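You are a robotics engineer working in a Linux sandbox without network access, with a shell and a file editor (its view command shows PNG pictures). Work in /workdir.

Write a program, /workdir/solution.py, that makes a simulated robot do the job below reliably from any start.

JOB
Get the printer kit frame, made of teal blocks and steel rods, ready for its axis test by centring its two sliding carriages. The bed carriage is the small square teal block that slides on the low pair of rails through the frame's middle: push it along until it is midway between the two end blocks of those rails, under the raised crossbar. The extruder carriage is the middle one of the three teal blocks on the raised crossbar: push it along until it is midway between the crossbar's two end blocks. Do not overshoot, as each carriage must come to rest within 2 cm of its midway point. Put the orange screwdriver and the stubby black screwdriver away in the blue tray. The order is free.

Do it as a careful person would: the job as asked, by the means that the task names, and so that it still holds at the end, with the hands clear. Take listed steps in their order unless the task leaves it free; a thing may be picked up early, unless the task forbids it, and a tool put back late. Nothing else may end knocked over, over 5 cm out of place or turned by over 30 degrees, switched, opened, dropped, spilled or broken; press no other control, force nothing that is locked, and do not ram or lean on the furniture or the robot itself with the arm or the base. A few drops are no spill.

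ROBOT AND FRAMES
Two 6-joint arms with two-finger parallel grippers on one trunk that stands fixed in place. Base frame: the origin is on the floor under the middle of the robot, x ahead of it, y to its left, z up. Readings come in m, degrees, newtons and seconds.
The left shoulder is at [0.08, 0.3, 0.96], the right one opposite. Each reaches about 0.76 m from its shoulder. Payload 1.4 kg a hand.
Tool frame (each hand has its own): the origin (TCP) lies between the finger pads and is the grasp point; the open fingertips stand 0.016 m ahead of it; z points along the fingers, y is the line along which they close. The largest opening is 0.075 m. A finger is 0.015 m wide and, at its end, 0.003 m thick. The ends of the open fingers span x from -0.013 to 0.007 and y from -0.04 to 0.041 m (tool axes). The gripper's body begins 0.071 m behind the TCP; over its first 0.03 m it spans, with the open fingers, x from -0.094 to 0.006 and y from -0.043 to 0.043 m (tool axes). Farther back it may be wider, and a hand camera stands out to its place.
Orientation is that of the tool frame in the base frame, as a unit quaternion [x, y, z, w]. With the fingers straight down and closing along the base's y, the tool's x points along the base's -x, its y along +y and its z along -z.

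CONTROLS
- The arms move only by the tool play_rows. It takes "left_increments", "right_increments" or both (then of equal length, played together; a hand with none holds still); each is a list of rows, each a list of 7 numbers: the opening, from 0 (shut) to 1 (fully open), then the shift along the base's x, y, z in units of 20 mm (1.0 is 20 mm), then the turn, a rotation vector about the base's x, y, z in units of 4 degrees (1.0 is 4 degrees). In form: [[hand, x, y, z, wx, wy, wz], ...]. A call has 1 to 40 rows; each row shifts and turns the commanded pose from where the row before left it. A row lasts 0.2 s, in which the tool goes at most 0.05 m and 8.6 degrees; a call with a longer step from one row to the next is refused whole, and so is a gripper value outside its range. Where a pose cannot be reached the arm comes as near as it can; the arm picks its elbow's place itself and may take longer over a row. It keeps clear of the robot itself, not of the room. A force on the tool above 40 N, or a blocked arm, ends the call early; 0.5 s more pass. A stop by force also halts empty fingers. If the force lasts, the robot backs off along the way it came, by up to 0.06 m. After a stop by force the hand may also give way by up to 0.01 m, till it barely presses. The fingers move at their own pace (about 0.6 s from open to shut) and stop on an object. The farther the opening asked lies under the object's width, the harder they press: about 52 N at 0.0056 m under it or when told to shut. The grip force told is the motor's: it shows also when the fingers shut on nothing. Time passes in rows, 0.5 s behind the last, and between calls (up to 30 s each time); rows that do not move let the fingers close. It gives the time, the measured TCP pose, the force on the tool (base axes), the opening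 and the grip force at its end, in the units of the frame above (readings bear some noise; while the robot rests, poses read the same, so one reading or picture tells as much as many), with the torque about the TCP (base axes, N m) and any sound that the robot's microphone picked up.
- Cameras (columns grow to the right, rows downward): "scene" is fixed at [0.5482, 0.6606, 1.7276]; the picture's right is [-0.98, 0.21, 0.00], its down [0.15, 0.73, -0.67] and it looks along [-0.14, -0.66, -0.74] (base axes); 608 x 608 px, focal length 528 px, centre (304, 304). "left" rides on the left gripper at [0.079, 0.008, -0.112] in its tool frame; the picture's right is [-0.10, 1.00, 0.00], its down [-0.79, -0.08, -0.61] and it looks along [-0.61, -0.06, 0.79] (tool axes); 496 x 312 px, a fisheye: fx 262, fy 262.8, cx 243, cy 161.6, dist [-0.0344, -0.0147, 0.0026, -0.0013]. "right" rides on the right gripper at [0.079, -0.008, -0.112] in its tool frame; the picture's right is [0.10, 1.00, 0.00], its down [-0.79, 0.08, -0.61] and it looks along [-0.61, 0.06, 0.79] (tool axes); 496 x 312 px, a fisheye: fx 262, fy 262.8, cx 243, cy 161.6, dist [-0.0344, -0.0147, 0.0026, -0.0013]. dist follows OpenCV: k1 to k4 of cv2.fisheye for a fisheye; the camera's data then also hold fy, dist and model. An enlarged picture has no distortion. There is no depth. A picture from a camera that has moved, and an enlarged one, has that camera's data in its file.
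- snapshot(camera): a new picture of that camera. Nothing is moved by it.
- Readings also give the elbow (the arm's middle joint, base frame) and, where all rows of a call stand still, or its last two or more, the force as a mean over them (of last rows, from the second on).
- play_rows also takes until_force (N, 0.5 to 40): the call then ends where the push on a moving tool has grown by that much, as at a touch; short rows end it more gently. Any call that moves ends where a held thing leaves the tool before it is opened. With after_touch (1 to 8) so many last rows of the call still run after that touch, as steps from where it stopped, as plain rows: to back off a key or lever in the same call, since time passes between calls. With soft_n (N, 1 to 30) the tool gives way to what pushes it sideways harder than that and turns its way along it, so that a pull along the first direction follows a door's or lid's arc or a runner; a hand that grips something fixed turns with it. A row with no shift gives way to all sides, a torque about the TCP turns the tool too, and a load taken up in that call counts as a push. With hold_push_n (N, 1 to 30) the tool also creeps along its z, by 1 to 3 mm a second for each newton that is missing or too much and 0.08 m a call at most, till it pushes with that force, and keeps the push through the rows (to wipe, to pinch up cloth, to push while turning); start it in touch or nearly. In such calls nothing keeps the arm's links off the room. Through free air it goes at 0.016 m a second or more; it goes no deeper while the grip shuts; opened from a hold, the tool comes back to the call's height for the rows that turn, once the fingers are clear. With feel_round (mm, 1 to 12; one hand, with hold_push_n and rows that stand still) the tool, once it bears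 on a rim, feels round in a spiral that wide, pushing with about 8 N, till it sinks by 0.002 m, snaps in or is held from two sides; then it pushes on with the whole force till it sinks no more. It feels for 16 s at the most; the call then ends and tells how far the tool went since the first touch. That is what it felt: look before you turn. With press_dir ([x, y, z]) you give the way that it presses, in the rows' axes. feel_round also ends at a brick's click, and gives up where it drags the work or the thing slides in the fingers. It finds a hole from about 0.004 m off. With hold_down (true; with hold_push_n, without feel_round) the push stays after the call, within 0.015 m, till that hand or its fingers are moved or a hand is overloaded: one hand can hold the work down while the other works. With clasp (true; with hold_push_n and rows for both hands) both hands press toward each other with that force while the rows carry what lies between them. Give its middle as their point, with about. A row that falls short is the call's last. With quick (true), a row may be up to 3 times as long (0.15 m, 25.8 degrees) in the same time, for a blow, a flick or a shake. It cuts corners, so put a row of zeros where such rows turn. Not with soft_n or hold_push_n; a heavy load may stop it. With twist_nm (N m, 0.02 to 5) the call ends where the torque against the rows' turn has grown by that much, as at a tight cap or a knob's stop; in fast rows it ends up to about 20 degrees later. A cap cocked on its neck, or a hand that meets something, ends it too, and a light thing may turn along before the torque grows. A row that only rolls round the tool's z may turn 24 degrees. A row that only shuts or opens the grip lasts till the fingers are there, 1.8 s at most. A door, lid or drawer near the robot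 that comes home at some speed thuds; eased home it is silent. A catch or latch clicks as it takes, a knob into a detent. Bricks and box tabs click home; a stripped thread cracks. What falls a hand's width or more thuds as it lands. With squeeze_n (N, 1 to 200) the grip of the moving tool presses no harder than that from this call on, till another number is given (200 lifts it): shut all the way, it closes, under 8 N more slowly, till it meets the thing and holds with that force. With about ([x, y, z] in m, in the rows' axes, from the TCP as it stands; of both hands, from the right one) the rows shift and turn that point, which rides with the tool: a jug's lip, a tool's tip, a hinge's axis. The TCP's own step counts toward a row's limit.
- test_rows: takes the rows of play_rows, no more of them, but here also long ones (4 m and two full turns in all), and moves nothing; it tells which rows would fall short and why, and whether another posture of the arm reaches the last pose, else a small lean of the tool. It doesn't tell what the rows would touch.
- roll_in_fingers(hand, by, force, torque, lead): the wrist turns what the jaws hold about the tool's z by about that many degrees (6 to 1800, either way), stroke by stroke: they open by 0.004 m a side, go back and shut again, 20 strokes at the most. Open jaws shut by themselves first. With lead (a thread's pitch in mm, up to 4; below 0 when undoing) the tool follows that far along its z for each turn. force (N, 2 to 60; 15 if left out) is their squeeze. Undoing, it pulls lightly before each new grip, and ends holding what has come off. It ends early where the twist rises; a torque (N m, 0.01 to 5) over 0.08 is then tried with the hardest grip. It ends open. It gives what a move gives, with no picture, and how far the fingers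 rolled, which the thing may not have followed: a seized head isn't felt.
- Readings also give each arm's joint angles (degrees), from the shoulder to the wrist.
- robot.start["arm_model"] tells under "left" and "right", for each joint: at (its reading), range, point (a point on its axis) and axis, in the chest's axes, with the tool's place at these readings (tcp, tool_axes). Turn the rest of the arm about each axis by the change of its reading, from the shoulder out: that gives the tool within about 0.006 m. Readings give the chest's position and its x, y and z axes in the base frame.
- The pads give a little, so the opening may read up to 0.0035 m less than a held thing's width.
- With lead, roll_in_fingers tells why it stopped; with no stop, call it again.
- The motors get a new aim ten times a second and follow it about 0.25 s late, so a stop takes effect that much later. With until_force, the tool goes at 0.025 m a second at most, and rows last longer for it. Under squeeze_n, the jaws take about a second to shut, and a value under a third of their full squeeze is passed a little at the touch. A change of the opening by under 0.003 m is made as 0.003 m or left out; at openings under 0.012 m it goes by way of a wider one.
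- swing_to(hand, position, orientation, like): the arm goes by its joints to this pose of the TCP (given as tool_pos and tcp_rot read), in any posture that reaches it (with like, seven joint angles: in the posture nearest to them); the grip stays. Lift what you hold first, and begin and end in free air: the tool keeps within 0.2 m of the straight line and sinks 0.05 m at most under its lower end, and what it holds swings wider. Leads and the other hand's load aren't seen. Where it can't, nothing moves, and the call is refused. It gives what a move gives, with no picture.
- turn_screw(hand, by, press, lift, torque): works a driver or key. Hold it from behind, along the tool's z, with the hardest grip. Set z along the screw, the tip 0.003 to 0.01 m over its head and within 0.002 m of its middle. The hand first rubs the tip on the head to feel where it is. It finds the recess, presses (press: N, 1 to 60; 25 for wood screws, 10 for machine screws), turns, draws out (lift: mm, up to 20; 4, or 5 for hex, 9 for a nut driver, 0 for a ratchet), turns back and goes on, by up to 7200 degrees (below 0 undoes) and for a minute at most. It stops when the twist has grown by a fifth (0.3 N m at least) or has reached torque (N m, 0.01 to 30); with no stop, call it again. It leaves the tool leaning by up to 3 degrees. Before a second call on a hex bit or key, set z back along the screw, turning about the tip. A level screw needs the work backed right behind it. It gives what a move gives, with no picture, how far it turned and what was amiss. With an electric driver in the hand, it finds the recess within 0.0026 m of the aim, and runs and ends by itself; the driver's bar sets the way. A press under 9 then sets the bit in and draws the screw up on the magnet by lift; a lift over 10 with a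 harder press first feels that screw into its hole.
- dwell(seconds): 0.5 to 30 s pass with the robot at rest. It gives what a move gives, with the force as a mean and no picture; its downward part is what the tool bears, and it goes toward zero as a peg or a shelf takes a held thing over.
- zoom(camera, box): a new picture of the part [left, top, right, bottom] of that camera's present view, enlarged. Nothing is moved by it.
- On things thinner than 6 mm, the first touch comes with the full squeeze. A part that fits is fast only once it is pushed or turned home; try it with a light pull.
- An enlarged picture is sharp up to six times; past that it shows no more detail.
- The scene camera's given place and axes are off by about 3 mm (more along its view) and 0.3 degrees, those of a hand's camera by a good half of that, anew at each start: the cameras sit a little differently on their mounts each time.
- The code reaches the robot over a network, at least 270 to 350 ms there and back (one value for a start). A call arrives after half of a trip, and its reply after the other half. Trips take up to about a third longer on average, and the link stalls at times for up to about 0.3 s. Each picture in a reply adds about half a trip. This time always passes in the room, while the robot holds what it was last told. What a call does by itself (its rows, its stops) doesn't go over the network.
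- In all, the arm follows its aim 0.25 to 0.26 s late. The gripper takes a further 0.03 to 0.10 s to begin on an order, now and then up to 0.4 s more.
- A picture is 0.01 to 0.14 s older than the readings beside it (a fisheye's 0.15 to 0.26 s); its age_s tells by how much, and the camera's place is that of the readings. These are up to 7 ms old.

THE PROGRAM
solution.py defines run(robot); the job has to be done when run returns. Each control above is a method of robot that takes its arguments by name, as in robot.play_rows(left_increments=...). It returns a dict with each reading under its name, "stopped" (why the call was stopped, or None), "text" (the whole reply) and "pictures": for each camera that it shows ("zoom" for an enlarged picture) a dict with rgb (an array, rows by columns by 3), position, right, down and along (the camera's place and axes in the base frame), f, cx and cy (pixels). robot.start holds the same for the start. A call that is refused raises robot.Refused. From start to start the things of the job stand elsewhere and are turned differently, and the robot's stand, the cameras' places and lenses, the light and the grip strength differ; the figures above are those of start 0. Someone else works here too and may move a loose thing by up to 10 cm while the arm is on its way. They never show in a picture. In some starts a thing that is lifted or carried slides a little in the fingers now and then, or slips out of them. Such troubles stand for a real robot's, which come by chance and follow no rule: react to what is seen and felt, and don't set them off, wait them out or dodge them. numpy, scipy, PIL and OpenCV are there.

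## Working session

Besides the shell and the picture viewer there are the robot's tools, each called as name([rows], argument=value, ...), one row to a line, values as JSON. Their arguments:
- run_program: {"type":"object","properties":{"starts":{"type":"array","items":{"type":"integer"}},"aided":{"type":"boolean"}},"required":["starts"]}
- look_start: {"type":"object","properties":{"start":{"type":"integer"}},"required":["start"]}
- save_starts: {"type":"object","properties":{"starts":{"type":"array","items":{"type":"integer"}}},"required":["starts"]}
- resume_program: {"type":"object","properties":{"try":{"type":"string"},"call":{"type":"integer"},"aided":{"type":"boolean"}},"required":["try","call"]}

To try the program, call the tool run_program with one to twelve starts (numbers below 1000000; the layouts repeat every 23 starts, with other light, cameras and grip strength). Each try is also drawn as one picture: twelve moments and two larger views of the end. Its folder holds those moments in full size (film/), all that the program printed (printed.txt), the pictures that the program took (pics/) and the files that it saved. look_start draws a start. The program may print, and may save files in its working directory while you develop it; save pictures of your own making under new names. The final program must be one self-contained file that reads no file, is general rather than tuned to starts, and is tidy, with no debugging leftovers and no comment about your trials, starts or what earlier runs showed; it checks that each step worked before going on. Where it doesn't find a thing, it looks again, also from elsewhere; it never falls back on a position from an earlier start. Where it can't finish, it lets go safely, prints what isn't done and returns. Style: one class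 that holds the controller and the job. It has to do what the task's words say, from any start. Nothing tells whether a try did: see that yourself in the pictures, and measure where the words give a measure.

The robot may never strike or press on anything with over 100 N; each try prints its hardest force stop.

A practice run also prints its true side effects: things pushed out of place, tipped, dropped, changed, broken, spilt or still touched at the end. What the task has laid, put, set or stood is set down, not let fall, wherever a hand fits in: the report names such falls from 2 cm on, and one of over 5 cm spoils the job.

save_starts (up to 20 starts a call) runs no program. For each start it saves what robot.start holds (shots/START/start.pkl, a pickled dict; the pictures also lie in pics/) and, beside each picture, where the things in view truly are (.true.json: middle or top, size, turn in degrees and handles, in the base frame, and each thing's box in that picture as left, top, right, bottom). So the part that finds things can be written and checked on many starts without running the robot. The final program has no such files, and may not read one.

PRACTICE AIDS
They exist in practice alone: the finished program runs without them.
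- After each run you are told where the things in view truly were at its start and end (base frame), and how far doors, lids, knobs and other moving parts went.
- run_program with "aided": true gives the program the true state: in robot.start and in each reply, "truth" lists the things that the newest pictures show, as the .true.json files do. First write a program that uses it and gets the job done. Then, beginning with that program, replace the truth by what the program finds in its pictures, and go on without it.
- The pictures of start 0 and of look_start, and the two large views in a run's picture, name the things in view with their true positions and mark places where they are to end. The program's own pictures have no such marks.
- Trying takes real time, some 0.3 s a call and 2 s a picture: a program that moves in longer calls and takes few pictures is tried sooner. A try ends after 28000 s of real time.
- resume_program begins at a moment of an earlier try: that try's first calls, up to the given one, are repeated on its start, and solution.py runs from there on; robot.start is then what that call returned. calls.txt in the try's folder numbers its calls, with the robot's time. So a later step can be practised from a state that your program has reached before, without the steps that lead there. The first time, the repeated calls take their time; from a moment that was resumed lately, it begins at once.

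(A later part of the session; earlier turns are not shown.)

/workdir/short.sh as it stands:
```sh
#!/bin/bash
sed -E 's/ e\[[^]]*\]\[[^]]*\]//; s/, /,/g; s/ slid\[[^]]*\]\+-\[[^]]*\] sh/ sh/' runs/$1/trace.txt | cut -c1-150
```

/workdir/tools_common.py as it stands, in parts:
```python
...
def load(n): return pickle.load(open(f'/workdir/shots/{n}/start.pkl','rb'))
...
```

run_program(starts=[37,34,69,70,73,74])

```text
start 37: the program ran to its end; ended at 321 s after 155 calls; force stops 0; side effects: none; picture: runs/013_start37/film.png
truly, at the start (base frame, m): black stubby screwdriver middle [0.28, -0.589, 0.753], turned -90.0 degrees; finished parts tray middle [0.314, -0.147, 0.754], turned 19.0 degrees; orange screwdriver middle [0.28, -0.439, 0.748], turned -90.0 degrees; bed carriage middle [0.555, -0.489, 0.824], slid to -0.075 (shut -0.125, open 0.12); extruder carriage middle [0.652, -0.544, 1.03], slid to 0.0998 (shut -0.085, open 0.115); gantry motor lead middle [0.386, -0.529, 0.867]; gantry cable bundle middle [0.439, -0.557, 0.75], turned -94.0 degrees; sponge middle [0.565, 0.515, 0.756]; plate cleaner spray trigger middle [0.7, 0.31, 0.92], turned to -0.0 degrees (shut 0.0, open 20.0); tape lock middle [0.315, -0.871, 0.754], slid to 0.0 (shut 0.0, open 0.007); large hex key middle [0.477, -0.688, 0.743], turned -70.0 degrees; long screw tray middle [0.675, 0.41, 0.75], turned -86.0 degrees; maroon nut driver middle [0.45, -0.822, 0.758], turned -46.0 degrees; lift cable bundle middle [0.503, -0.561, 0.75], turned -1.0 degrees; tape measure middle [0.311, -0.904, 0.754], turned -162.0 degrees; plate cleaner spray middle [0.73, 0.315, 0.852], turned 10.0 degrees
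truly, at the end (base frame, m): black stubby screwdriver middle [0.341, -0.143, 0.757], turned 79.0 degrees; finished parts tray middle [0.316, -0.149, 0.754], turned 19.0 degrees; orange screwdriver middle [0.308, -0.142, 0.752], turned 65.0 degrees; bed carriage middle [0.559, -0.566, 0.824], slid to 0.0021 (shut -0.125, open 0.12); extruder carriage middle [0.564, -0.544, 1.029], slid to 0.0117 (shut -0.085, open 0.115); gantry motor lead middle [0.386, -0.528, 0.867]; gantry cable bundle middle [0.439, -0.557, 0.75], turned -94.0 degrees
truly, parts that move: bed carriage slides from -125 (shut) to 120 (open) mm: -75 at the start, -75 to 2.1 on the way, 2.1 at the end; extruder carriage slides from -85 (shut) to 115 (open) mm: 99.8 at the start, 11.7 to 99.8 on the way, 11.7 at the end; plate cleaner spray trigger turns from 0 (shut) to 20 (open) degrees: -0 at the start, -0 to -0 on the way, -0 at the end; tape lock slides from 0 (shut) to 7 (open) mm: 0 at the start, 0 to 0 on the way, 0 at the end; tape hook slides from 0 (shut) to 500 (open) mm: -0 at the start, -0 to -0 on the way, -0 at the end; cross gantry slides from -100 (shut) to 100 (open) mm: -0.9 at the start, -1.9 to -0.9 on the way, -1.9 at the end; pliers handle turns from 0 (shut) to 24 (open) degrees: -0 at the start, -0 to -0 on the way, -0 at the end; inner tension plunger slides from 0 (shut) to 2 (open) mm: 0 at the start, 0 to 0 on the way, 0 at the end
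Both carriages are centred and both screwdrivers lie in the blue tray.

start 34: the program ran to its end; ended at 256 s after 149 calls; force stops 0; side effects: none; picture: runs/013_start34/film.png
truly, at the start (base frame, m): black stubby screwdriver middle [0.544, -0.148, 0.753], turned -45.0 degrees; finished parts tray middle [0.239, 0.249, 0.754], turned 116.0 degrees; orange screwdriver middle [0.438, -0.042, 0.748], turned -45.0 degrees; bed carriage middle [0.667, 0.118, 0.824], slid to -0.075 (shut -0.125, open 0.12); extruder carriage middle [0.775, 0.147, 1.031], slid to 0.1 (shut -0.085, open 0.115); teal hex driver middle [0.356, 0.366, 0.747], turned -122.0 degrees; spare nut bag middle [0.335, 0.332, 0.749], turned -45.0 degrees; steel nut bag middle [0.466, 0.25, 0.752], turned -45.0 degrees; inner tension screw middle [0.527, 0.232, 0.821], turned to 0.0 degrees (shut 0.0, open 1080.0); outer tension screw middle [0.539, 0.245, 0.821], turned to 0.0 degrees (shut 0.0, open 1080.0); inner tension plunger middle [0.532, 0.227, 0.821], slid to 0.0 (shut 0.0, open 0.002); orange pulley bag middle [0.377, 0.403, 0.751], turned -44.0 degrees; outer tension plunger middle [0.544, 0.24, 0.821], slid to 0.0 (shut 0.0, open 0.002); short black screw middle [0.377, 0.181, 0.744], turned 123.0 degrees; long screw bag middle [0.48, 0.407, 0.75], turned -45.0 degrees; filament offcut middle [0.569, 0.35, 0.741], turned -45.0 degrees
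truly, at the end (base frame, m): black stubby screwdriver middle [0.245, 0.224, 0.757], turned -1.0 degrees; finished parts tray middle [0.236, 0.241, 0.754], turned 117.0 degrees; orange screwdriver middle [0.244, 0.262, 0.752], turned -21.0 degrees; bed carriage middle [0.723, 0.067, 0.824], slid to -0.0001 (shut -0.125, open 0.12); extruder carriage middle [0.714, 0.086, 1.03], slid to 0.0137 (shut -0.085, open 0.115); orange pulley bag middle [0.377, 0.403, 0.751], turned -44.0 degrees; spare nut bag middle [0.335, 0.332, 0.749], turned -45.0 degrees; teal hex driver middle [0.356, 0.366, 0.747], turned -122.0 degrees
truly, parts that move: bed carriage slides from -125 (shut) to 120 (open) mm: -75 at the start, -75 to -0.1 on the way, -0.1 at the end; extruder carriage slides from -85 (shut) to 115 (open) mm: 100 at the start, 13.7 to 100 on the way, 13.7 at the end; inner tension screw turns from 0 (shut) to 1080 (open) degrees: 0 at the start, 0 to 0 on the way, 0 at the end; outer tension screw turns from 0 (shut) to 1080 (open) degrees: 0 at the start, 0 to 0 on the way, 0 at the end; inner tension plunger slides from 0 (shut) to 2 (open) mm: 0 at the start, 0 to 0 on the way, 0 at the end; outer tension plunger slides from 0 (shut) to 2 (open) mm: 0 at the start, 0 to 0 on the way, 0 at the end; guide book cover turns from 0 (shut) to 175 (open) degrees: -0 at the start, -0 to -0 on the way, -0 at the end; pliers handle turns from 0 (shut) to 24 (open) degrees: -0 at the start, -0 to -0 on the way, -0 at the end
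Both carriages are centred and both screwdrivers lie in the blue tray.

start 69: the program ran to its end; ended at 603 s after 229 calls; force stops 0; side effects: small driver on the floor; picture: runs/013_start69/film.png
truly, at the start (base frame, m): black stubby screwdriver middle [0.544, -0.148, 0.753], turned -45.0 degrees; finished parts tray middle [0.26, 0.175, 0.754], turned -148.0 degrees; orange screwdriver middle [0.438, -0.042, 0.748], turned -45.0 degrees; bed carriage middle [0.667, 0.118, 0.824], slid to -0.075 (shut -0.125, open 0.12); extruder carriage middle [0.775, 0.147, 1.031], slid to 0.1 (shut -0.085, open 0.115); teal hex driver middle [0.356, 0.366, 0.747], turned -122.0 degrees; spare nut bag middle [0.335, 0.332, 0.749], turned -45.0 degrees; steel nut bag middle [0.466, 0.25, 0.752], turned -45.0 degrees; inner tension screw middle [0.527, 0.232, 0.821], turned to 0.0 degrees (shut 0.0, open 1080.0); outer tension screw middle [0.539, 0.245, 0.821], turned to 0.0 degrees (shut 0.0, open 1080.0); inner tension plunger middle [0.532, 0.227, 0.821], slid to 0.0 (shut 0.0, open 0.002); outer tension plunger middle [0.544, 0.24, 0.821], slid to 0.0 (shut 0.0, open 0.002); orange pulley bag middle [0.377, 0.403, 0.751], turned -44.0 degrees; short black screw middle [0.377, 0.181, 0.744], turned 123.0 degrees; long screw bag middle [0.48, 0.407, 0.75], turned -45.0 degrees; filament offcut middle [0.569, 0.35, 0.741], turned -45.0 degrees
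truly, at the end (base frame, m): black stubby screwdriver middle [0.265, 0.174, 0.757], turned 33.0 degrees; finished parts tray middle [0.26, 0.176, 0.754], turned -148.0 degrees; bed carriage middle [0.724, 0.066, 0.824], slid to 0.0012 (shut -0.125, open 0.12); extruder carriage middle [0.711, 0.083, 1.03], slid to 0.01 (shut -0.085, open 0.115); plate cleaner spray trigger middle [0.205, 0.785, 0.92], turned to -0.0 degrees (shut 0.0, open 20.0); plate cleaner spray middle [0.223, 0.81, 0.852], turned 55.0 degrees; guide book cover middle [0.346, 0.625, 0.767], turned to -0.0 degrees (shut 0.0, open 175.0); print spatula middle [0.34, 0.534, 0.776], turned -155.0 degrees; long screw tray middle [0.117, 0.838, 0.75], turned -41.0 degrees; white tool tray middle [0.359, 0.649, 0.767], turned -52.0 degrees; sponge middle [-0.035, 0.834, 0.756]; orange pulley bag middle [0.377, 0.403, 0.751], turned -44.0 degrees; spare nut bag middle [0.335, 0.332, 0.749], turned -45.0 degrees; felt glue dauber middle [0.074, 0.909, 0.774], turned -45.0 degrees; teal screwdriver middle [0.406, 0.605, 0.781], turned -168.0 degrees; teal hex driver middle [0.356, 0.366, 0.747], turned -122.0 degrees
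truly, parts that move: bed carriage slides from -125 (shut) to 120 (open) mm: -75 at the start, -75 to 1.2 on the way, 1.2 at the end; extruder carriage slides from -85 (shut) to 115 (open) mm: 100 at the start, 10 to 100 on the way, 10 at the end; inner tension screw turns from 0 (shut) to 1080 (open) degrees: 0 at the start, 0 to 0 on the way, 0 at the end; outer tension screw turns from 0 (shut) to 1080 (open) degrees: 0 at the start, 0 to 0 on the way, 0 at the end; inner tension plunger slides from 0 (shut) to 2 (open) mm: 0 at the start, 0 to 0 on the way, 0 at the end; outer tension plunger slides from 0 (shut) to 2 (open) mm: 0 at the start, 0 to 0 on the way, 0 at the end; guide book cover turns from 0 (shut) to 175 (open) degrees: -0 at the start, -0 to -0 on the way, -0 at the end; tape lock slides from 0 (shut) to 7 (open) mm: 0 at the start, 0 to 0 on the way, 0 at the end
   STOP 78 stopped in row 11 (right hand): the held thing left the tool; the commanded pose is now the measured one
Not done: orange screwdriver: the orange screwdriver was not found.

start 70: the program ran to its end; ended at 505 s after 189 calls; force stops 0; side effects: spray tipped; spray was pushed out of place; picture: runs/013_start70/film.png
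truly, at the start (base frame, m): black stubby screwdriver middle [0.544, -0.218, 0.753], turned -45.0 degrees; finished parts tray middle [0.244, 0.108, 0.754], turned 141.0 degrees; orange screwdriver middle [0.438, -0.113, 0.748], turned -45.0 degrees; bed carriage middle [0.667, 0.047, 0.824], slid to -0.075 (shut -0.125, open 0.12); extruder carriage middle [0.775, 0.076, 1.031], slid to 0.1 (shut -0.085, open 0.115); teal hex driver middle [0.356, 0.295, 0.747], turned -122.0 degrees; orange pulley bag middle [0.377, 0.333, 0.751], turned -44.0 degrees; spare nut bag middle [0.335, 0.261, 0.749], turned -45.0 degrees; long screw bag middle [0.48, 0.337, 0.75], turned -45.0 degrees; steel nut bag middle [0.466, 0.18, 0.752], turned -45.0 degrees; inner tension screw middle [0.527, 0.161, 0.821], turned to 0.0 degrees (shut 0.0, open 1080.0); print spatula middle [0.34, 0.463, 0.776], turned -155.0 degrees; inner tension plunger middle [0.532, 0.156, 0.821], slid to 0.0 (shut 0.0, open 0.002); long black screw middle [0.553, 0.363, 0.743], turned -46.0 degrees; motor screw bag middle [0.54, 0.423, 0.75], turned -45.0 degrees; filament offcut middle [0.569, 0.279, 0.741], turned -45.0 degrees
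truly, at the end (base frame, m): black stubby screwdriver middle [0.544, -0.218, 0.753], turned -45.0 degrees; finished parts tray middle [0.244, 0.108, 0.754], turned 141.0 degrees; orange screwdriver middle [0.244, 0.118, 0.752], turned 97.0 degrees; bed carriage middle [0.724, -0.004, 0.824], slid to 0.0013 (shut -0.125, open 0.12); extruder carriage middle [0.714, 0.015, 1.03], slid to 0.0137 (shut -0.085, open 0.115); guide book cover middle [0.348, 0.552, 0.767], turned to -0.0 degrees (shut 0.0, open 175.0); white tool tray middle [0.363, 0.574, 0.767], turned -53.0 degrees; orange pulley bag middle [0.377, 0.333, 0.751], turned -44.0 degrees; spare nut bag middle [0.335, 0.261, 0.749], turned -45.0 degrees
truly, parts that move: bed carriage slides from -125 (shut) to 120 (open) mm: -75 at the start, -75 to 1.3 on the way, 1.3 at the end; extruder carriage slides from -85 (shut) to 115 (open) mm: 100 at the start, 13.7 to 100 on the way, 13.7 at the end; inner tension screw turns from 0 (shut) to 1080 (open) degrees: 0 at the start, 0 to 0 on the way, 0 at the end; inner tension plunger slides from 0 (shut) to 2 (open) mm: 0 at the start, 0 to 0 on the way, 0 at the end; guide book cover turns from 0 (shut) to 175 (open) degrees: -0 at the start, -0 to -0 on the way, -0 at the end; tape lock slides from 0 (shut) to 7 (open) mm: 0 at the start, 0 to 0 on the way, 0 at the end; pliers handle turns from 0 (shut) to 24 (open) degrees: -0 at the start, -0 to -0 on the way, -0 at the end; outer tension plunger slides from 0 (shut) to 2 (open) mm: 0 at the start, 0 to 0 on the way, 0 at the end
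Not done: stubby black screwdriver: neither hand can take it from where it lies.

start 73: the program ran to its end; ended at 796 s after 392 calls; force stops 1, the hardest at 40 N; side effects: done tray was pushed out of place; kit frame was pushed out of place; tweezers was pushed out of place; hank bed was pushed out of place; screw long was pushed out of place; offcut was pushed out of place; picture: runs/013_start73/film.png
truly, at the start (base frame, m): black stubby screwdriver middle [0.544, -0.218, 0.753], turned -45.0 degrees; finished parts tray middle [0.264, 0.15, 0.754], turned 0.0 degrees; orange screwdriver middle [0.438, -0.113, 0.748], turned -45.0 degrees; bed carriage middle [0.667, 0.047, 0.824], slid to -0.075 (shut -0.125, open 0.12); extruder carriage middle [0.775, 0.076, 1.031], slid to 0.1 (shut -0.085, open 0.115); teal hex driver middle [0.356, 0.295, 0.747], turned -122.0 degrees; orange pulley bag middle [0.377, 0.333, 0.751], turned -44.0 degrees; spare nut bag middle [0.335, 0.261, 0.749], turned -45.0 degrees; long screw bag middle [0.48, 0.337, 0.75], turned -45.0 degrees; steel nut bag middle [0.466, 0.18, 0.752], turned -45.0 degrees; inner tension screw middle [0.527, 0.161, 0.821], turned to 0.0 degrees (shut 0.0, open 1080.0); print spatula middle [0.34, 0.463, 0.776], turned -155.0 degrees; inner tension plunger middle [0.532, 0.156, 0.821], slid to 0.0 (shut 0.0, open 0.002); long black screw middle [0.553, 0.363, 0.743], turned -46.0 degrees; motor screw bag middle [0.54, 0.423, 0.75], turned -45.0 degrees; filament offcut middle [0.569, 0.279, 0.741], turned -45.0 degrees
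truly, at the end (base frame, m): black stubby screwdriver middle [0.233, 0.21, 0.757], turned -30.0 degrees; finished parts tray middle [0.223, 0.185, 0.754], turned 6.0 degrees; orange screwdriver middle [0.213, 0.184, 0.752], turned 146.0 degrees; bed carriage middle [0.643, 0.04, 0.824], slid to 0.0013 (shut -0.125, open 0.12); extruder carriage middle [0.596, 0.007, 0.965], slid to -0.0459 (shut -0.085, open 0.115); guide book cover middle [0.346, 0.555, 0.767], turned to -0.0 degrees (shut 0.0, open 175.0); white tool tray middle [0.359, 0.579, 0.767], turned -52.0 degrees; print spatula middle [0.34, 0.463, 0.776], turned -155.0 degrees; teal screwdriver middle [0.406, 0.534, 0.781], turned -168.0 degrees; orange pulley bag middle [0.376, 0.335, 0.751], turned -48.0 degrees; spare nut bag middle [0.336, 0.264, 0.749], turned -40.0 degrees
truly, parts that move: bed carriage slides from -125 (shut) to 120 (open) mm: -75 at the start, -75 to 1.3 on the way, 1.3 at the end; extruder carriage slides from -85 (shut) to 115 (open) mm: 100 at the start, -64.2 to 100 on the way, -45.9 at the end; inner tension screw turns from 0 (shut) to 1080 (open) degrees: 0 at the start, 0 to 0 on the way, 0 at the end; inner tension plunger slides from 0 (shut) to 2 (open) mm: 0 at the start, 0 to 0 on the way, 0 at the end; guide book cover turns from 0 (shut) to 175 (open) degrees: -0 at the start, -0 to -0 on the way, -0 at the end; tape lock slides from 0 (shut) to 7 (open) mm: 0 at the start, 0 to 0 on the way, 0 at the end; pliers handle turns from 0 (shut) to 24 (open) degrees: -0 at the start, -0 to -0 on the way, -0 at the end; outer tension plunger slides from 0 (shut) to 2 (open) mm: 0 at the start, 0 to 0 on the way, 0 at the end
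   STOP 171 stopped in row 5 (left hand): the arm was blocked; the commanded pose is now the measured one
   STOP 172 stopped in row 14 (left hand): the held thing left the tool; the commanded pose is now the measured one
   STOP 203 stopped in row 5 (left hand): the arm was blocked; the commanded pose is now the measured one
   STOP 303 stopped in row 16 (right hand): the force on the tool passed its limit at 40 N (the readings are from after the stop); the commanded pose is now the measured one
Not done: bed carriage: no camera shows where it stands.
Not done: extruder carriage: no camera shows where it stands.

start 74: the program ran to its end; ended at 408 s after 212 calls; force stops 0; side effects: none; picture: runs/013_start74/film.png
truly, at the start (base frame, m): black stubby screwdriver middle [0.544, -0.148, 0.753], turned -45.0 degrees; finished parts tray middle [0.256, 0.163, 0.754], turned -20.0 degrees; orange screwdriver middle [0.438, -0.042, 0.748], turned -45.0 degrees; bed carriage middle [0.667, 0.118, 0.824], slid to -0.075 (shut -0.125, open 0.12); extruder carriage middle [0.775, 0.147, 1.031], slid to 0.1 (shut -0.085, open 0.115); teal hex driver middle [0.356, 0.366, 0.747], turned -122.0 degrees; spare nut bag middle [0.335, 0.332, 0.749], turned -45.0 degrees; steel nut bag middle [0.466, 0.25, 0.752], turned -45.0 degrees; inner tension screw middle [0.527, 0.232, 0.821], turned to 0.0 degrees (shut 0.0, open 1080.0); outer tension screw middle [0.539, 0.245, 0.821], turned to 0.0 degrees (shut 0.0, open 1080.0); inner tension plunger middle [0.532, 0.227, 0.821], slid to 0.0 (shut 0.0, open 0.002); orange pulley bag middle [0.377, 0.403, 0.751], turned -44.0 degrees; outer tension plunger middle [0.544, 0.24, 0.821], slid to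 0.0 (shut 0.0, open 0.002); short black screw middle [0.377, 0.181, 0.744], turned 123.0 degrees; long screw bag middle [0.48, 0.407, 0.75], turned -45.0 degrees; filament offcut middle [0.569, 0.35, 0.741], turned -45.0 degrees
truly, at the end (base frame, m): black stubby screwdriver middle [0.544, -0.148, 0.753], turned -45.0 degrees; finished parts tray middle [0.256, 0.163, 0.754], turned -20.0 degrees; orange screwdriver middle [0.252, 0.169, 0.752], turned 117.0 degrees; bed carriage middle [0.719, 0.071, 0.824], slid to -0.0052 (shut -0.125, open 0.12); extruder carriage middle [0.714, 0.086, 1.03], slid to 0.0135 (shut -0.085, open 0.115); guide book cover middle [0.346, 0.625, 0.767], turned to -0.0 degrees (shut 0.0, open 175.0); white tool tray middle [0.359, 0.649, 0.767], turned -52.0 degrees; orange pulley bag middle [0.377, 0.403, 0.751], turned -44.0 degrees; spare nut bag middle [0.335, 0.332, 0.749], turned -45.0 degrees
truly, parts that move: bed carriage slides from -125 (shut) to 120 (open) mm: -75 at the start, -75 to -5.2 on the way, -5.2 at the end; extruder carriage slides from -85 (shut) to 115 (open) mm: 100 at the start, 13.5 to 100 on the way, 13.5 at the end; inner tension screw turns from 0 (shut) to 1080 (open) degrees: 0 at the start, 0 to 0 on the way, 0 at the end; outer tension screw turns from 0 (shut) to 1080 (open) degrees: 0 at the start, 0 to 0 on the way, 0 at the end; inner tension plunger slides from 0 (shut) to 2 (open) mm: 0 at the start, 0 to 0 on the way, 0 at the end; outer tension plunger slides from 0 (shut) to 2 (open) mm: 0 at the start, 0 to 0 on the way, 0 at the end; guide book cover turns from 0 (shut) to 175 (open) degrees: -0 at the start, -0 to -0 on the way, -0 at the end; pliers handle turns from 0 (shut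) to 24 (open) degrees: -0 at the start, -0 to -0 on the way, -0 at the end
Not done: stubby black screwdriver: it kept being found elsewhere.
```

```bash
cd /workdir && ./short.sh 013_start69 | sed -n '1,140p' | grep -v "glide" | cut -c1-140 | head -90
```

```text
  2 travel l [61,560,948] t 6
  3 travel r [61,-561,948] t 11
  4 gauge s 0 True [74,88] -> [75,88] 109/114 d0.0[0,0,0] sd[2,2,2] slid[75,86]+-[1.3,2.0]
  4 PUSH 0 left [0.013 0.037 0.228 0.944]
  5 grip l 0.0 0 36.3
  6 travel l [586,159,911] t 22
  7 sight l 187/245 d2.2[-5,6,-7] sd[1,1,1] sh[-5,6,-6] tw[-1.8,1.0,-0.8]
 10 sight l 152/217 d0.1[0,0,0] sd[1,1,1] sh[-5,7,-7] tw[-1.8,1.0,-0.7]
 13 gauge s 0 True [47,88] -> [49,88] 74/81 d0.0[0,-1,-1] sd[2,2,3] slid[49,86]+-[2.6,2.0]
 15 gauge s 0 True [22,88] -> [24,88] 72/79 d0.0[0,-1,0] sd[2,2,3] slid[24,86]+-[3.6,2.0]
 17 gauge s 0 False [10,88] -> [10,88] 67/70 d0.0[0,-1,0] sd[2,2,3] slid[-101,89]+-[12.0,10.9]
 18 gauge l 0 True [10,88] -> [9,88] 88/132 d0.2[0,2,-1] sd[1,1,1] slid[9,88]+-[3.1,12.0]
 20 gauge s 0 False [0,88] -> [0,88] 67/76 d0.0[0,-1,0] sd[2,2,3] slid[-89,86]+-[12.0,3.1]
 21 gauge l 0 True [0,88] -> [1,88] 91/135 d0.2[0,0,0] sd[1,1,1] slid[1,88]+-[3.3,12.0]
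 25 travel l [62,556,962] t 55
 26 gauge s 0 True [1,88] -> [0,88] 102/114 d0.0[0,0,0] sd[2,2,3] slid[0,85]+-[1.5,2.0]
 27 gauge s 1 True [0,88] -> [0,88] 187/212 d0.0[1,-1,0] sd[2,2,2] slid[-1,88]+-[1.4,1.4]
 27 PUSH 1 left [0.026 0.053 0.286 0.957]
 28 grip l 0.0 0 36.4
 29 travel l [711,257,1022] t 66
 30 sight l 129/160 d0.7[-1,-1,-2] sd[1,1,1] sh[1,7,-11] tw[-2.0,-0.2,-1.9]
 33 sight l 109/142 d0.2[0,0,-1] sd[1,1,1] sh[2,8,-11] tw[-2.1,0.0,-1.9]
 36 gauge s 1 True [0,63] -> [0,59] 155/174 d0.0[1,-1,0] sd[2,2,2] slid[-1,59]+-[1.7,1.1]
 38 gauge s 1 True [0,29] -> [0,29] 155/167 d0.0[1,-1,1] sd[2,2,2] slid[0,29]+-[2.3,1.1]
 40 gauge s 1 True [0,13] -> [0,13] 151/163 d0.0[1,-1,1] sd[2,2,2] slid[-1,13]+-[3.1,1.1]
 42 gauge s 1 True [0,4] -> [0,4] 144/158 d0.0[1,-1,1] sd[2,2,2] slid[0,4]+-[7.0,1.1]
 44 gauge s 1 True [0,-1] -> [0,-1] 138/154 d0.0[1,-1,1] sd[2,2,2] slid[0,-1]+-[11.7,1.1]
 48 travel l [61,555,956] t 99
 49 gauge s 1 True [0,-1] -> [0,-1] 187/213 d0.0[1,-1,1] sd[2,2,2] slid[-1,-1]+-[2.3,1.1]
 49 PUT_AWAY orange screwdriver t 99
 49 SEARCH blue tray t 99
 51 tray s [310,140] [259,175,32] 0.98 [0,0,1]
 51 SEARCH orange screwdriver t 99
 53 tool s orange [350,60] 0.14 [417,-18,314] 0.56
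 54 tool s orange [590,340] 0.14 [696,298,133] 0.35
 55 tool s orange [430,-160] 0.14 [417,-18,316] 0.55
 56 tool s orange [350,280] 0.14 None 0.0
 57 tool s orange [490,-380] 0.14 [579,-236,136] 0.33
 58 tool s orange [590,120] 0.14 [615,-1,147] 0.45
 59 tool s orange [590,-140] 0.14 [643,-30,132] 0.45
 60 travel r [393,-56,881] t 117
 61 sight r 90/127 d0.5[-2,-3,1] sd[1,1,2] sh[-2,-3,1] tw[-0.4,-0.1,-0.2]
 61 tool r orange [470,-80] 0.14 [416,-21,316] 0.75
 61 GRASP orange screwdriver right [ 0.16  0.1  -0.98] -1.0 [-5,-1,10] 8 0.48 [0. 0. 1.] stopover None cpu 1.5
 62 grip r 0.48 36 0.1
 63 travel r [409,-17,818] t 126
 64 sight r 86/138 d0.1[-1,4,-2] sd[1,1,1] sh[-3,1,0] tw[0.1,0.5,-0.2]
 64 tool r orange [416,-21] 0.02 [413,-21,316] 0.69
 67 sight r 88/133 d0.4[0,1,-2] sd[1,1,2] sh[-3,2,-2] tw[-0.2,0.4,0.1]
 67 tool r orange [413,-21] 0.02 [413,-19,315] 0.75
 70 sight r 82/121 d0.2[1,-1,0] sd[1,1,1] sh[-2,1,-2] tw[-0.1,0.3,0.3]
 70 tool r orange [413,-19] 0.02 [413,-19,314] 0.74
 73   touch r [1,1,-4] z 758 F [-1,0,7] 2.9 
 74 grip r 0.27 20 0.3
 75   touch r [0,0,0] z 757 F [0,-1,7] 1.9 
 76 grip r 0.0 15 52.3
 78 UNFINISHED the right arm was stopped on its way (stopped in row 11 (right hand): the held thing left the tool; the commanded pose is now
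 78 UNFINISHED it would not stay in the fingers
 79 grip r 0.32 24 0.1
 80 SEARCH orange screwdriver t 155
 81 travel r [60,-559,954] t 162
 83 tool s orange [330,0] 0.14 [398,-45,308] 0.27
 84 tool s orange [350,160] 0.14 [438,69,133] 0.26
 85 tool s orange [350,-140] 0.14 [398,-45,307] 0.27
 86 tool s orange [170,20] 0.14 [65,-98,276] 0.16
 87 tool s orange [590,-20] 0.14 [609,14,320] 0.46
 88 travel r [335,-44,849] t 176
 89 sight r 80/136 d0.3[-1,-5,1] sd[1,1,2] sh[-3,-4,-2] tw[-0.1,-0.0,0.2]
 89 tool r orange [350,-20] 0.14 [342,120,90] 0.33
 90 travel r [306,41,890] t 180
 91 sight r 12/23 d0.1[1,0,0] sd[2,2,3] sh[-3,-4,-1] tw[-0.0,-0.0,0.2]
 91 tool r orange [310,60] 0.14 [190,138,317] 0.4
 92 travel r [397,-53,883] t 184
 93 sight r 58/82 d0.1[0,0,1] sd[1,1,2] sh[-3,-3,0] tw[-0.0,-0.1,0.1]
 93 tool r orange [390,-60] 0.14 [489,64,88] 0.3
 94 travel r [62,-567,949] t 194
 95 travel l [562,409,880] t 200
 96 sight l 170/230 d0.8[3,1,3] sd[1,1,1] sh[-7,5,-2] tw[1.6,0.6,-2.1]
 96 tool l orange [590,340] 0.14 [705,295,139] 0.32
 97 travel l [64,554,946] t 207
 98 travel r [456,-185,857] t 213
 99 sight r 108/167 d0.2[0,0,1] sd[1,1,1] sh[-3,-2,0] tw[-0.2,0.1,0.0]
 99 tool r orange [510,-120] 0.14 None 0.0
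100 travel r [282,-158,899] t 217
101 sight r 101/128 d0.8[-2,2,-2] sd[2,2,3] sh[-6,-2,-1] tw[0.2,-0.6,0.1]
101 tool r orange [270,-160] 0.14 [350,-54,321] 0.29
102 travel r [573,-326,849] t 223
103 sight r 55/100 d0.5[1,7,-3] sd[2,2,2] sh[-3,6,-2] tw[-0.4,-0.4,0.2]
103 tool r orange [590,-320] 0.14 [445,-188,37] 0.23
104 travel r [65,-567,943] t 231
```

View /workdir/runs/013_start69/film.png

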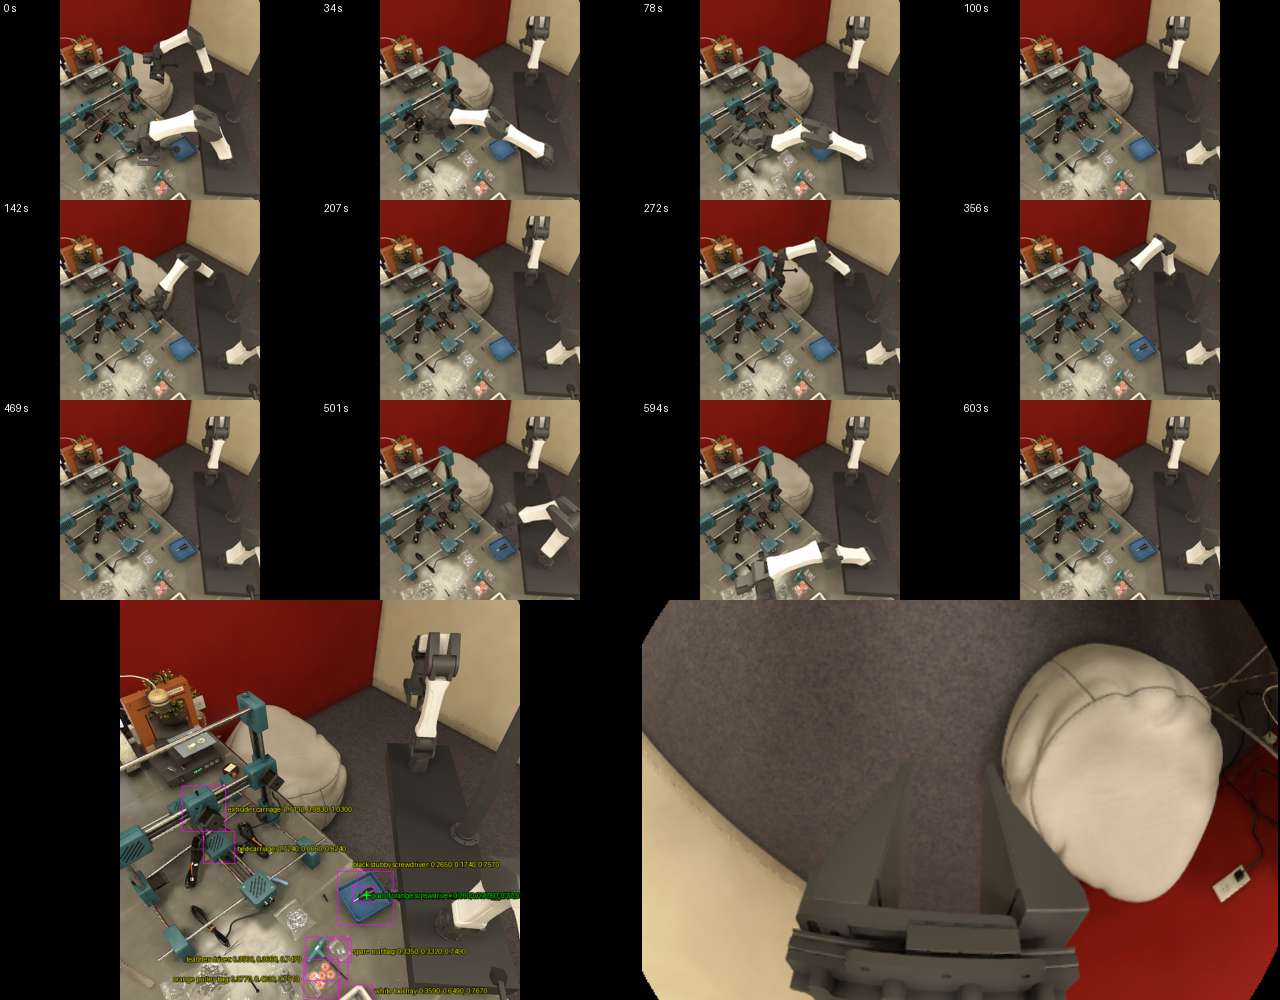

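```bash
cd /workdir && cat > /tmp/q.py <<'E'
import pickle, numpy as np, sys
np.set_printoptions(suppress=True, precision=3, linewidth=170)
L=pickle.load(open('runs/013_start69/log.pkl','rb'))['log']
for i in range(75,80):
    e=L[i]; r=e['reply']; print(i+1,e['call'],r.get('right_tool_pos'),r.get('right_opening'),r.get('right_grip_force'), r.get('stopped'))
e=L[77]; rows=np.array(e['args']['right_increments']); p=np.array(e['state']['right_tool_pos'])+np.cumsum(rows[:,1:4]*0.02,0)
f=e['frame']; c,s=np.cos(f[2]),np.sin(f[2])
d=p[:,:2]-f[:2]; print(np.c_[p, d@[c,s], d@[-s,c]])
print(L[77]['reply']['text'][:900])
E
python /tmp/q.py; ./short.sh 013_start70 | grep -n "" | sed -n '55,200p' | grep -v glide | cut -c1-130 | head -80
```

```text
76 play_rows [0.4099, -0.0184, 0.7587] 0.0153 52.3 None
77 play_rows [0.408, -0.0203, 0.7976] 0.015 51.9 None
78 play_rows [0.3351, 0.0008, 0.8539] 0.0 38.9 stopped in row 11 (right hand): the held thing left the tool; the commanded pose is now the measured one
79 play_rows [0.3353, 0.0006, 0.854] 0.024 0.1 None
80 play_rows [0.3339, -0.0012, 0.9064] 0.024 0.1 None
[[ 0.4   -0.022  0.8   -0.286  0.145]
 [ 0.39  -0.019  0.806 -0.291  0.153]
 [ 0.382 -0.016  0.811 -0.294  0.161]
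 [ 0.374 -0.013  0.816 -0.298  0.168]
 [ 0.367 -0.011  0.821 -0.302  0.175]
 [ 0.359 -0.01   0.826 -0.306  0.182]
 [ 0.352 -0.008  0.831 -0.31   0.188]
 [ 0.346 -0.007  0.836 -0.314  0.193]
 [ 0.339 -0.006  0.841 -0.318  0.199]
 [ 0.334 -0.005  0.846 -0.32   0.203]
 [ 0.331  0.     0.851 -0.319  0.208]
 [ 0.329  0.005  0.856 -0.317  0.213]
 [ 0.326  0.017  0.859 -0.31   0.224]
 [ 0.321  0.037  0.856 -0.3    0.242]
 [ 0.314  0.057  0.853 -0.291  0.261]
 [ 0.306  0.076  0.849 -0.283  0.28 ]
 [ 0.296  0.094  0.845 -0.277  0.299]
 [ 0.286  0.11   0.84  -0.273  0.319]
 [ 0.273  0.126  0.834 -0.271  0.338]
 [ 0.26   0.14   0.828 -0.27   0.358]
 [ 0.253  0.147  0.824 -0.27   0.368]]
clock: 151.8
left_tool_pos: [0.0592, 0.5598, 0.9577]
left_tcp_rot: [-0.706, 0.708, -0.009, 0.004]
left_ft_force: [0.7, 0.4, -0.9]
left_torque: [-0.01, 0.03, -0.04]
left_opening: 0.0
left_grip_force: 36.4
left_joint angles: [-90.7, 7.5, 0.0, 101.8, 71.2, 88.9, -0.9]
left_elbow: [0.0589, 0.3539, 1.2219]
right_tool_pos: [0.3351, 0.0008, 0.8539]
right_tcp_rot: [-0.133, 0.979, 0.021, 0.151]
right_ft_force: [0.6, 0.2, 0.4]
right_torque: [0.0, -0.02, -0.03]
right_opening: 0.0
right_grip_force: 38.9
right_joint angles: [48.1, 28.9, 0.0, 96.7, 39.5, 99.2, 31.4]
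right_elbow: [0.1581, -0.19, 1.191]
right joints allow a turn about the tool's z of: [80.0, -150.0]
chest position: [0.0001, 0.0001, 0.96]
chest axes: [[1.0, 0.0, 0.0], [0.0, 1.0, 0.0], [0.0, 0.0, 1.0]]
heard: thud, thud
stopped in row 11 (right hand): the held thing left the tool; the commanded pose is now the measured one
55: 53 tool s orange [590,-280] 0.14 [720,-339,97] 0.27
56: 54 tool s orange [250,-160] 0.14 [380,-95,306] 0.29
57: 55 travel r [507,-274,864] t 109
58: 56 sight r 102/149 d2.3[-4,1,1] sd[1,1,2] sh[-4,1,1] tw[-0.3,0.4,2.3]
59: 56 tool r orange [590,-220] 0.14 [653,-145,190] 0.28
60: 57 travel r [68,-552,949] t 116
61: 58 travel l [532,362,846] t 122
62: 59 sight l 71/95 d0.7[-2,-1,2] sd[2,2,3] sh[-3,3,-5] tw[-1.1,1.7,-0.6]
63: 59 tool l orange [590,380] 0.14 None 0.0
64: 60 travel l [68,559,947] t 128
65: 61 travel r [552,-379,862] t 134
66: 62 sight r 9/12 d0.2[-1,-2,0] sd[3,2,4] sh[-2,0,2] tw[0.6,-0.1,1.9]
67: 62 tool r orange [590,-460] 0.14 [640,-596,234] 0.16
68: 63 travel r [373,-107,874] t 142
69: 64 sight r 83/133 d0.3[-3,-1,0] sd[1,1,2] sh[-7,-1,1] tw[-0.4,0.3,2.2]
70: 64 tool r orange [430,-60] 0.14 [412,-89,314] 0.79
71: 64 GRASP orange screwdriver right [ 0.16  0.   -0.99] -1.0 [-4,0,8] 8 0.37 [0. 0. 1.] stopover None cpu 1.8
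72: 65 grip r 0.37 28 0.0
73: 66 travel r [408,-83,819] t 152
74: 67 sight r 77/128 d0.3[-1,1,-2] sd[1,1,1] sh[-6,0,0] tw[0.1,0.3,2.2]
75: 67 tool r orange [412,-89] 0.02 [410,-89,315] 0.67
76: 67 tool r orange [412,-89] 0.14 [411,-89,316] 0.67
78: 69 sight r 74/126 d0.1[0,0,0] sd[1,1,1] sh[-6,0,-1] tw[0.0,0.3,2.3]
79: 69 tool r orange [410,-89] 0.02 [411,-88,315] 0.69
82: 72 sight r 66/106 d0.7[1,-1,-2] sd[1,1,2] sh[-5,-1,-2] tw[-0.0,0.4,3.0]
83: 72 tool r orange [411,-88] 0.02 [409,-87,314] 0.68
85: 74   touch r [0,1,-6] z 755 F [-1,0,6] 3.0 
86: 75 grip r 0.27 20 2.0
87: 76   touch r [0,0,0] z 755 F [-2,-2,6] 1.8 
88: 77 grip r 0.0 15 54.7
90: 79 travel r [251,82,833] t 177
91: 80 sight r 0/3 d0.0[0,0,0] sd[4,4,3] sh[-9,-4,-2] tw[-0.3,-0.1,3.0]
92: 80 tray r [239,111] [234,113,140] 0.91 [0,0,-1]
95: 83 sight r 0/2 d0.0[0,0,0] sd[4,4,2] sh[-9,-4,-4] tw[-0.4,-0.2,3.0]
96: 83 tray r [234,113] [235,113,140] 0.92 [0,0,0]
97: 83 LAY [241,89,98] [242,84,761] [-0.02  0.15 -0.99] tray [235,113,140]
103: 89   touch r [0,1,-4] z 763 F [0,0,5] 2.6 
104: 90 grip r 0.32 24 0.0
106: 92 sight r 0/3 d0.0[0,0,0] sd[5,5,2] sh[-9,-4,-4] tw[-0.3,-0.1,3.0]
107: 92 tray r [235,113] [236,112,140] 0.9 [0,0,-1]
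108: 92 tool r orange [242,88] 0.02 [238,93,100] 0.72
109: 92 PUT_AWAY stubby black screwdriver t 194
110: 92 SEARCH blue tray t 194
111: 93 travel r [61,-560,953] t 204
112: 95 tray s [236,112] [239,111,141] 0.93 [0,0,1]
113: 95 SEARCH stubby black screwdriver t 204
114: 97 tool s dark [350,60] 0.14 [246,89,100] 0.52
115: 98 tool s dark [550,240] 0.14 [652,268,318] 0.63
116: 99 tool s dark [410,-180] 0.14 [523,-197,311] 0.46
117:100 tool s dark [310,280] 0.14 [268,384,134] 0.46
118:101 tool s dark [590,-280] 0.14 [524,-197,309] 0.46
119:102 tool s dark [250,-160] 0.14 [362,-241,70] 0.41
120:103 travel l [597,341,873] t 224
121:104 sight l 116/217 d0.1[0,0,-1] sd[1,1,1] sh[-3,3,-6] tw[0.6,2.0,-1.3]
122:104 tool l dark [590,320] 0.14 [730,197,151] 0.75
123:104 UNFINISHED neither hand can take it from where it lies
124:105 travel l [70,558,946] t 233
125:106 gauge s 0 True [-1,3] -> [-1,3] 117/131 d0.0[1,0,-1] sd[2,2,2] slid[-1,3]+-[1.5,1.7]
126:107 gauge s 1 True [-1,3] -> [-1,3] 155/172 d0.0[0,0,-1] sd[2,2,2] slid[-1,3]+-[1.5,1.3]
127:107 PUT_AWAY orange screwdriver t 233
128:107 SEARCH blue tray t 233
129:109 tray s [239,111] [239,111,141] 0.95 [0,0,1]
130:109 SEARCH orange screwdriver t 233
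131:111 tool s orange [242,92] 0.02 [242,91,97] 0.86
132:111 PUT_AWAY stubby black screwdriver t 233
133:111 SEARCH blue tray t 233
134:113 tray s [239,111] [239,111,141] 0.95 [0,0,1]
135:113 SEARCH stubby black screwdriver t 233
136:115 tool s dark [730,197] 0.02 [742,198,315] 0.49
137:115 tool s dark [590,220] 0.14 [652,269,317] 0.63
138:115 GRASP stubby black screwdriver left [ 0.71  0.35 -0.61] -0.7 [13,-4,7] 9 0.52 [0. 0. 1.] stopover None cpu 0.4
139:116 grip l 0.52 39 0.0
140:117 travel l [750,186,827] t 252
141:118 sight l 71/104 d0.8[3,0,2] sd[2,1,1] sh[1,5,-9] tw[1.9,2.2,-0.9]
142:118 tool l dark [742,198] 0.02 [722,206,143] 0.32
143:118 tool l dark [742,198] 0.14 [711,217,323] 0.33
144:118 SEARCH stubby black screwdriver t 252
145:119 travel l [72,552,948] t 262
146:121 tool s dark [742,198] 0.02 [742,197,316] 0.49
147:121 tool s dark [590,220] 0.14 [652,269,317] 0.63
```

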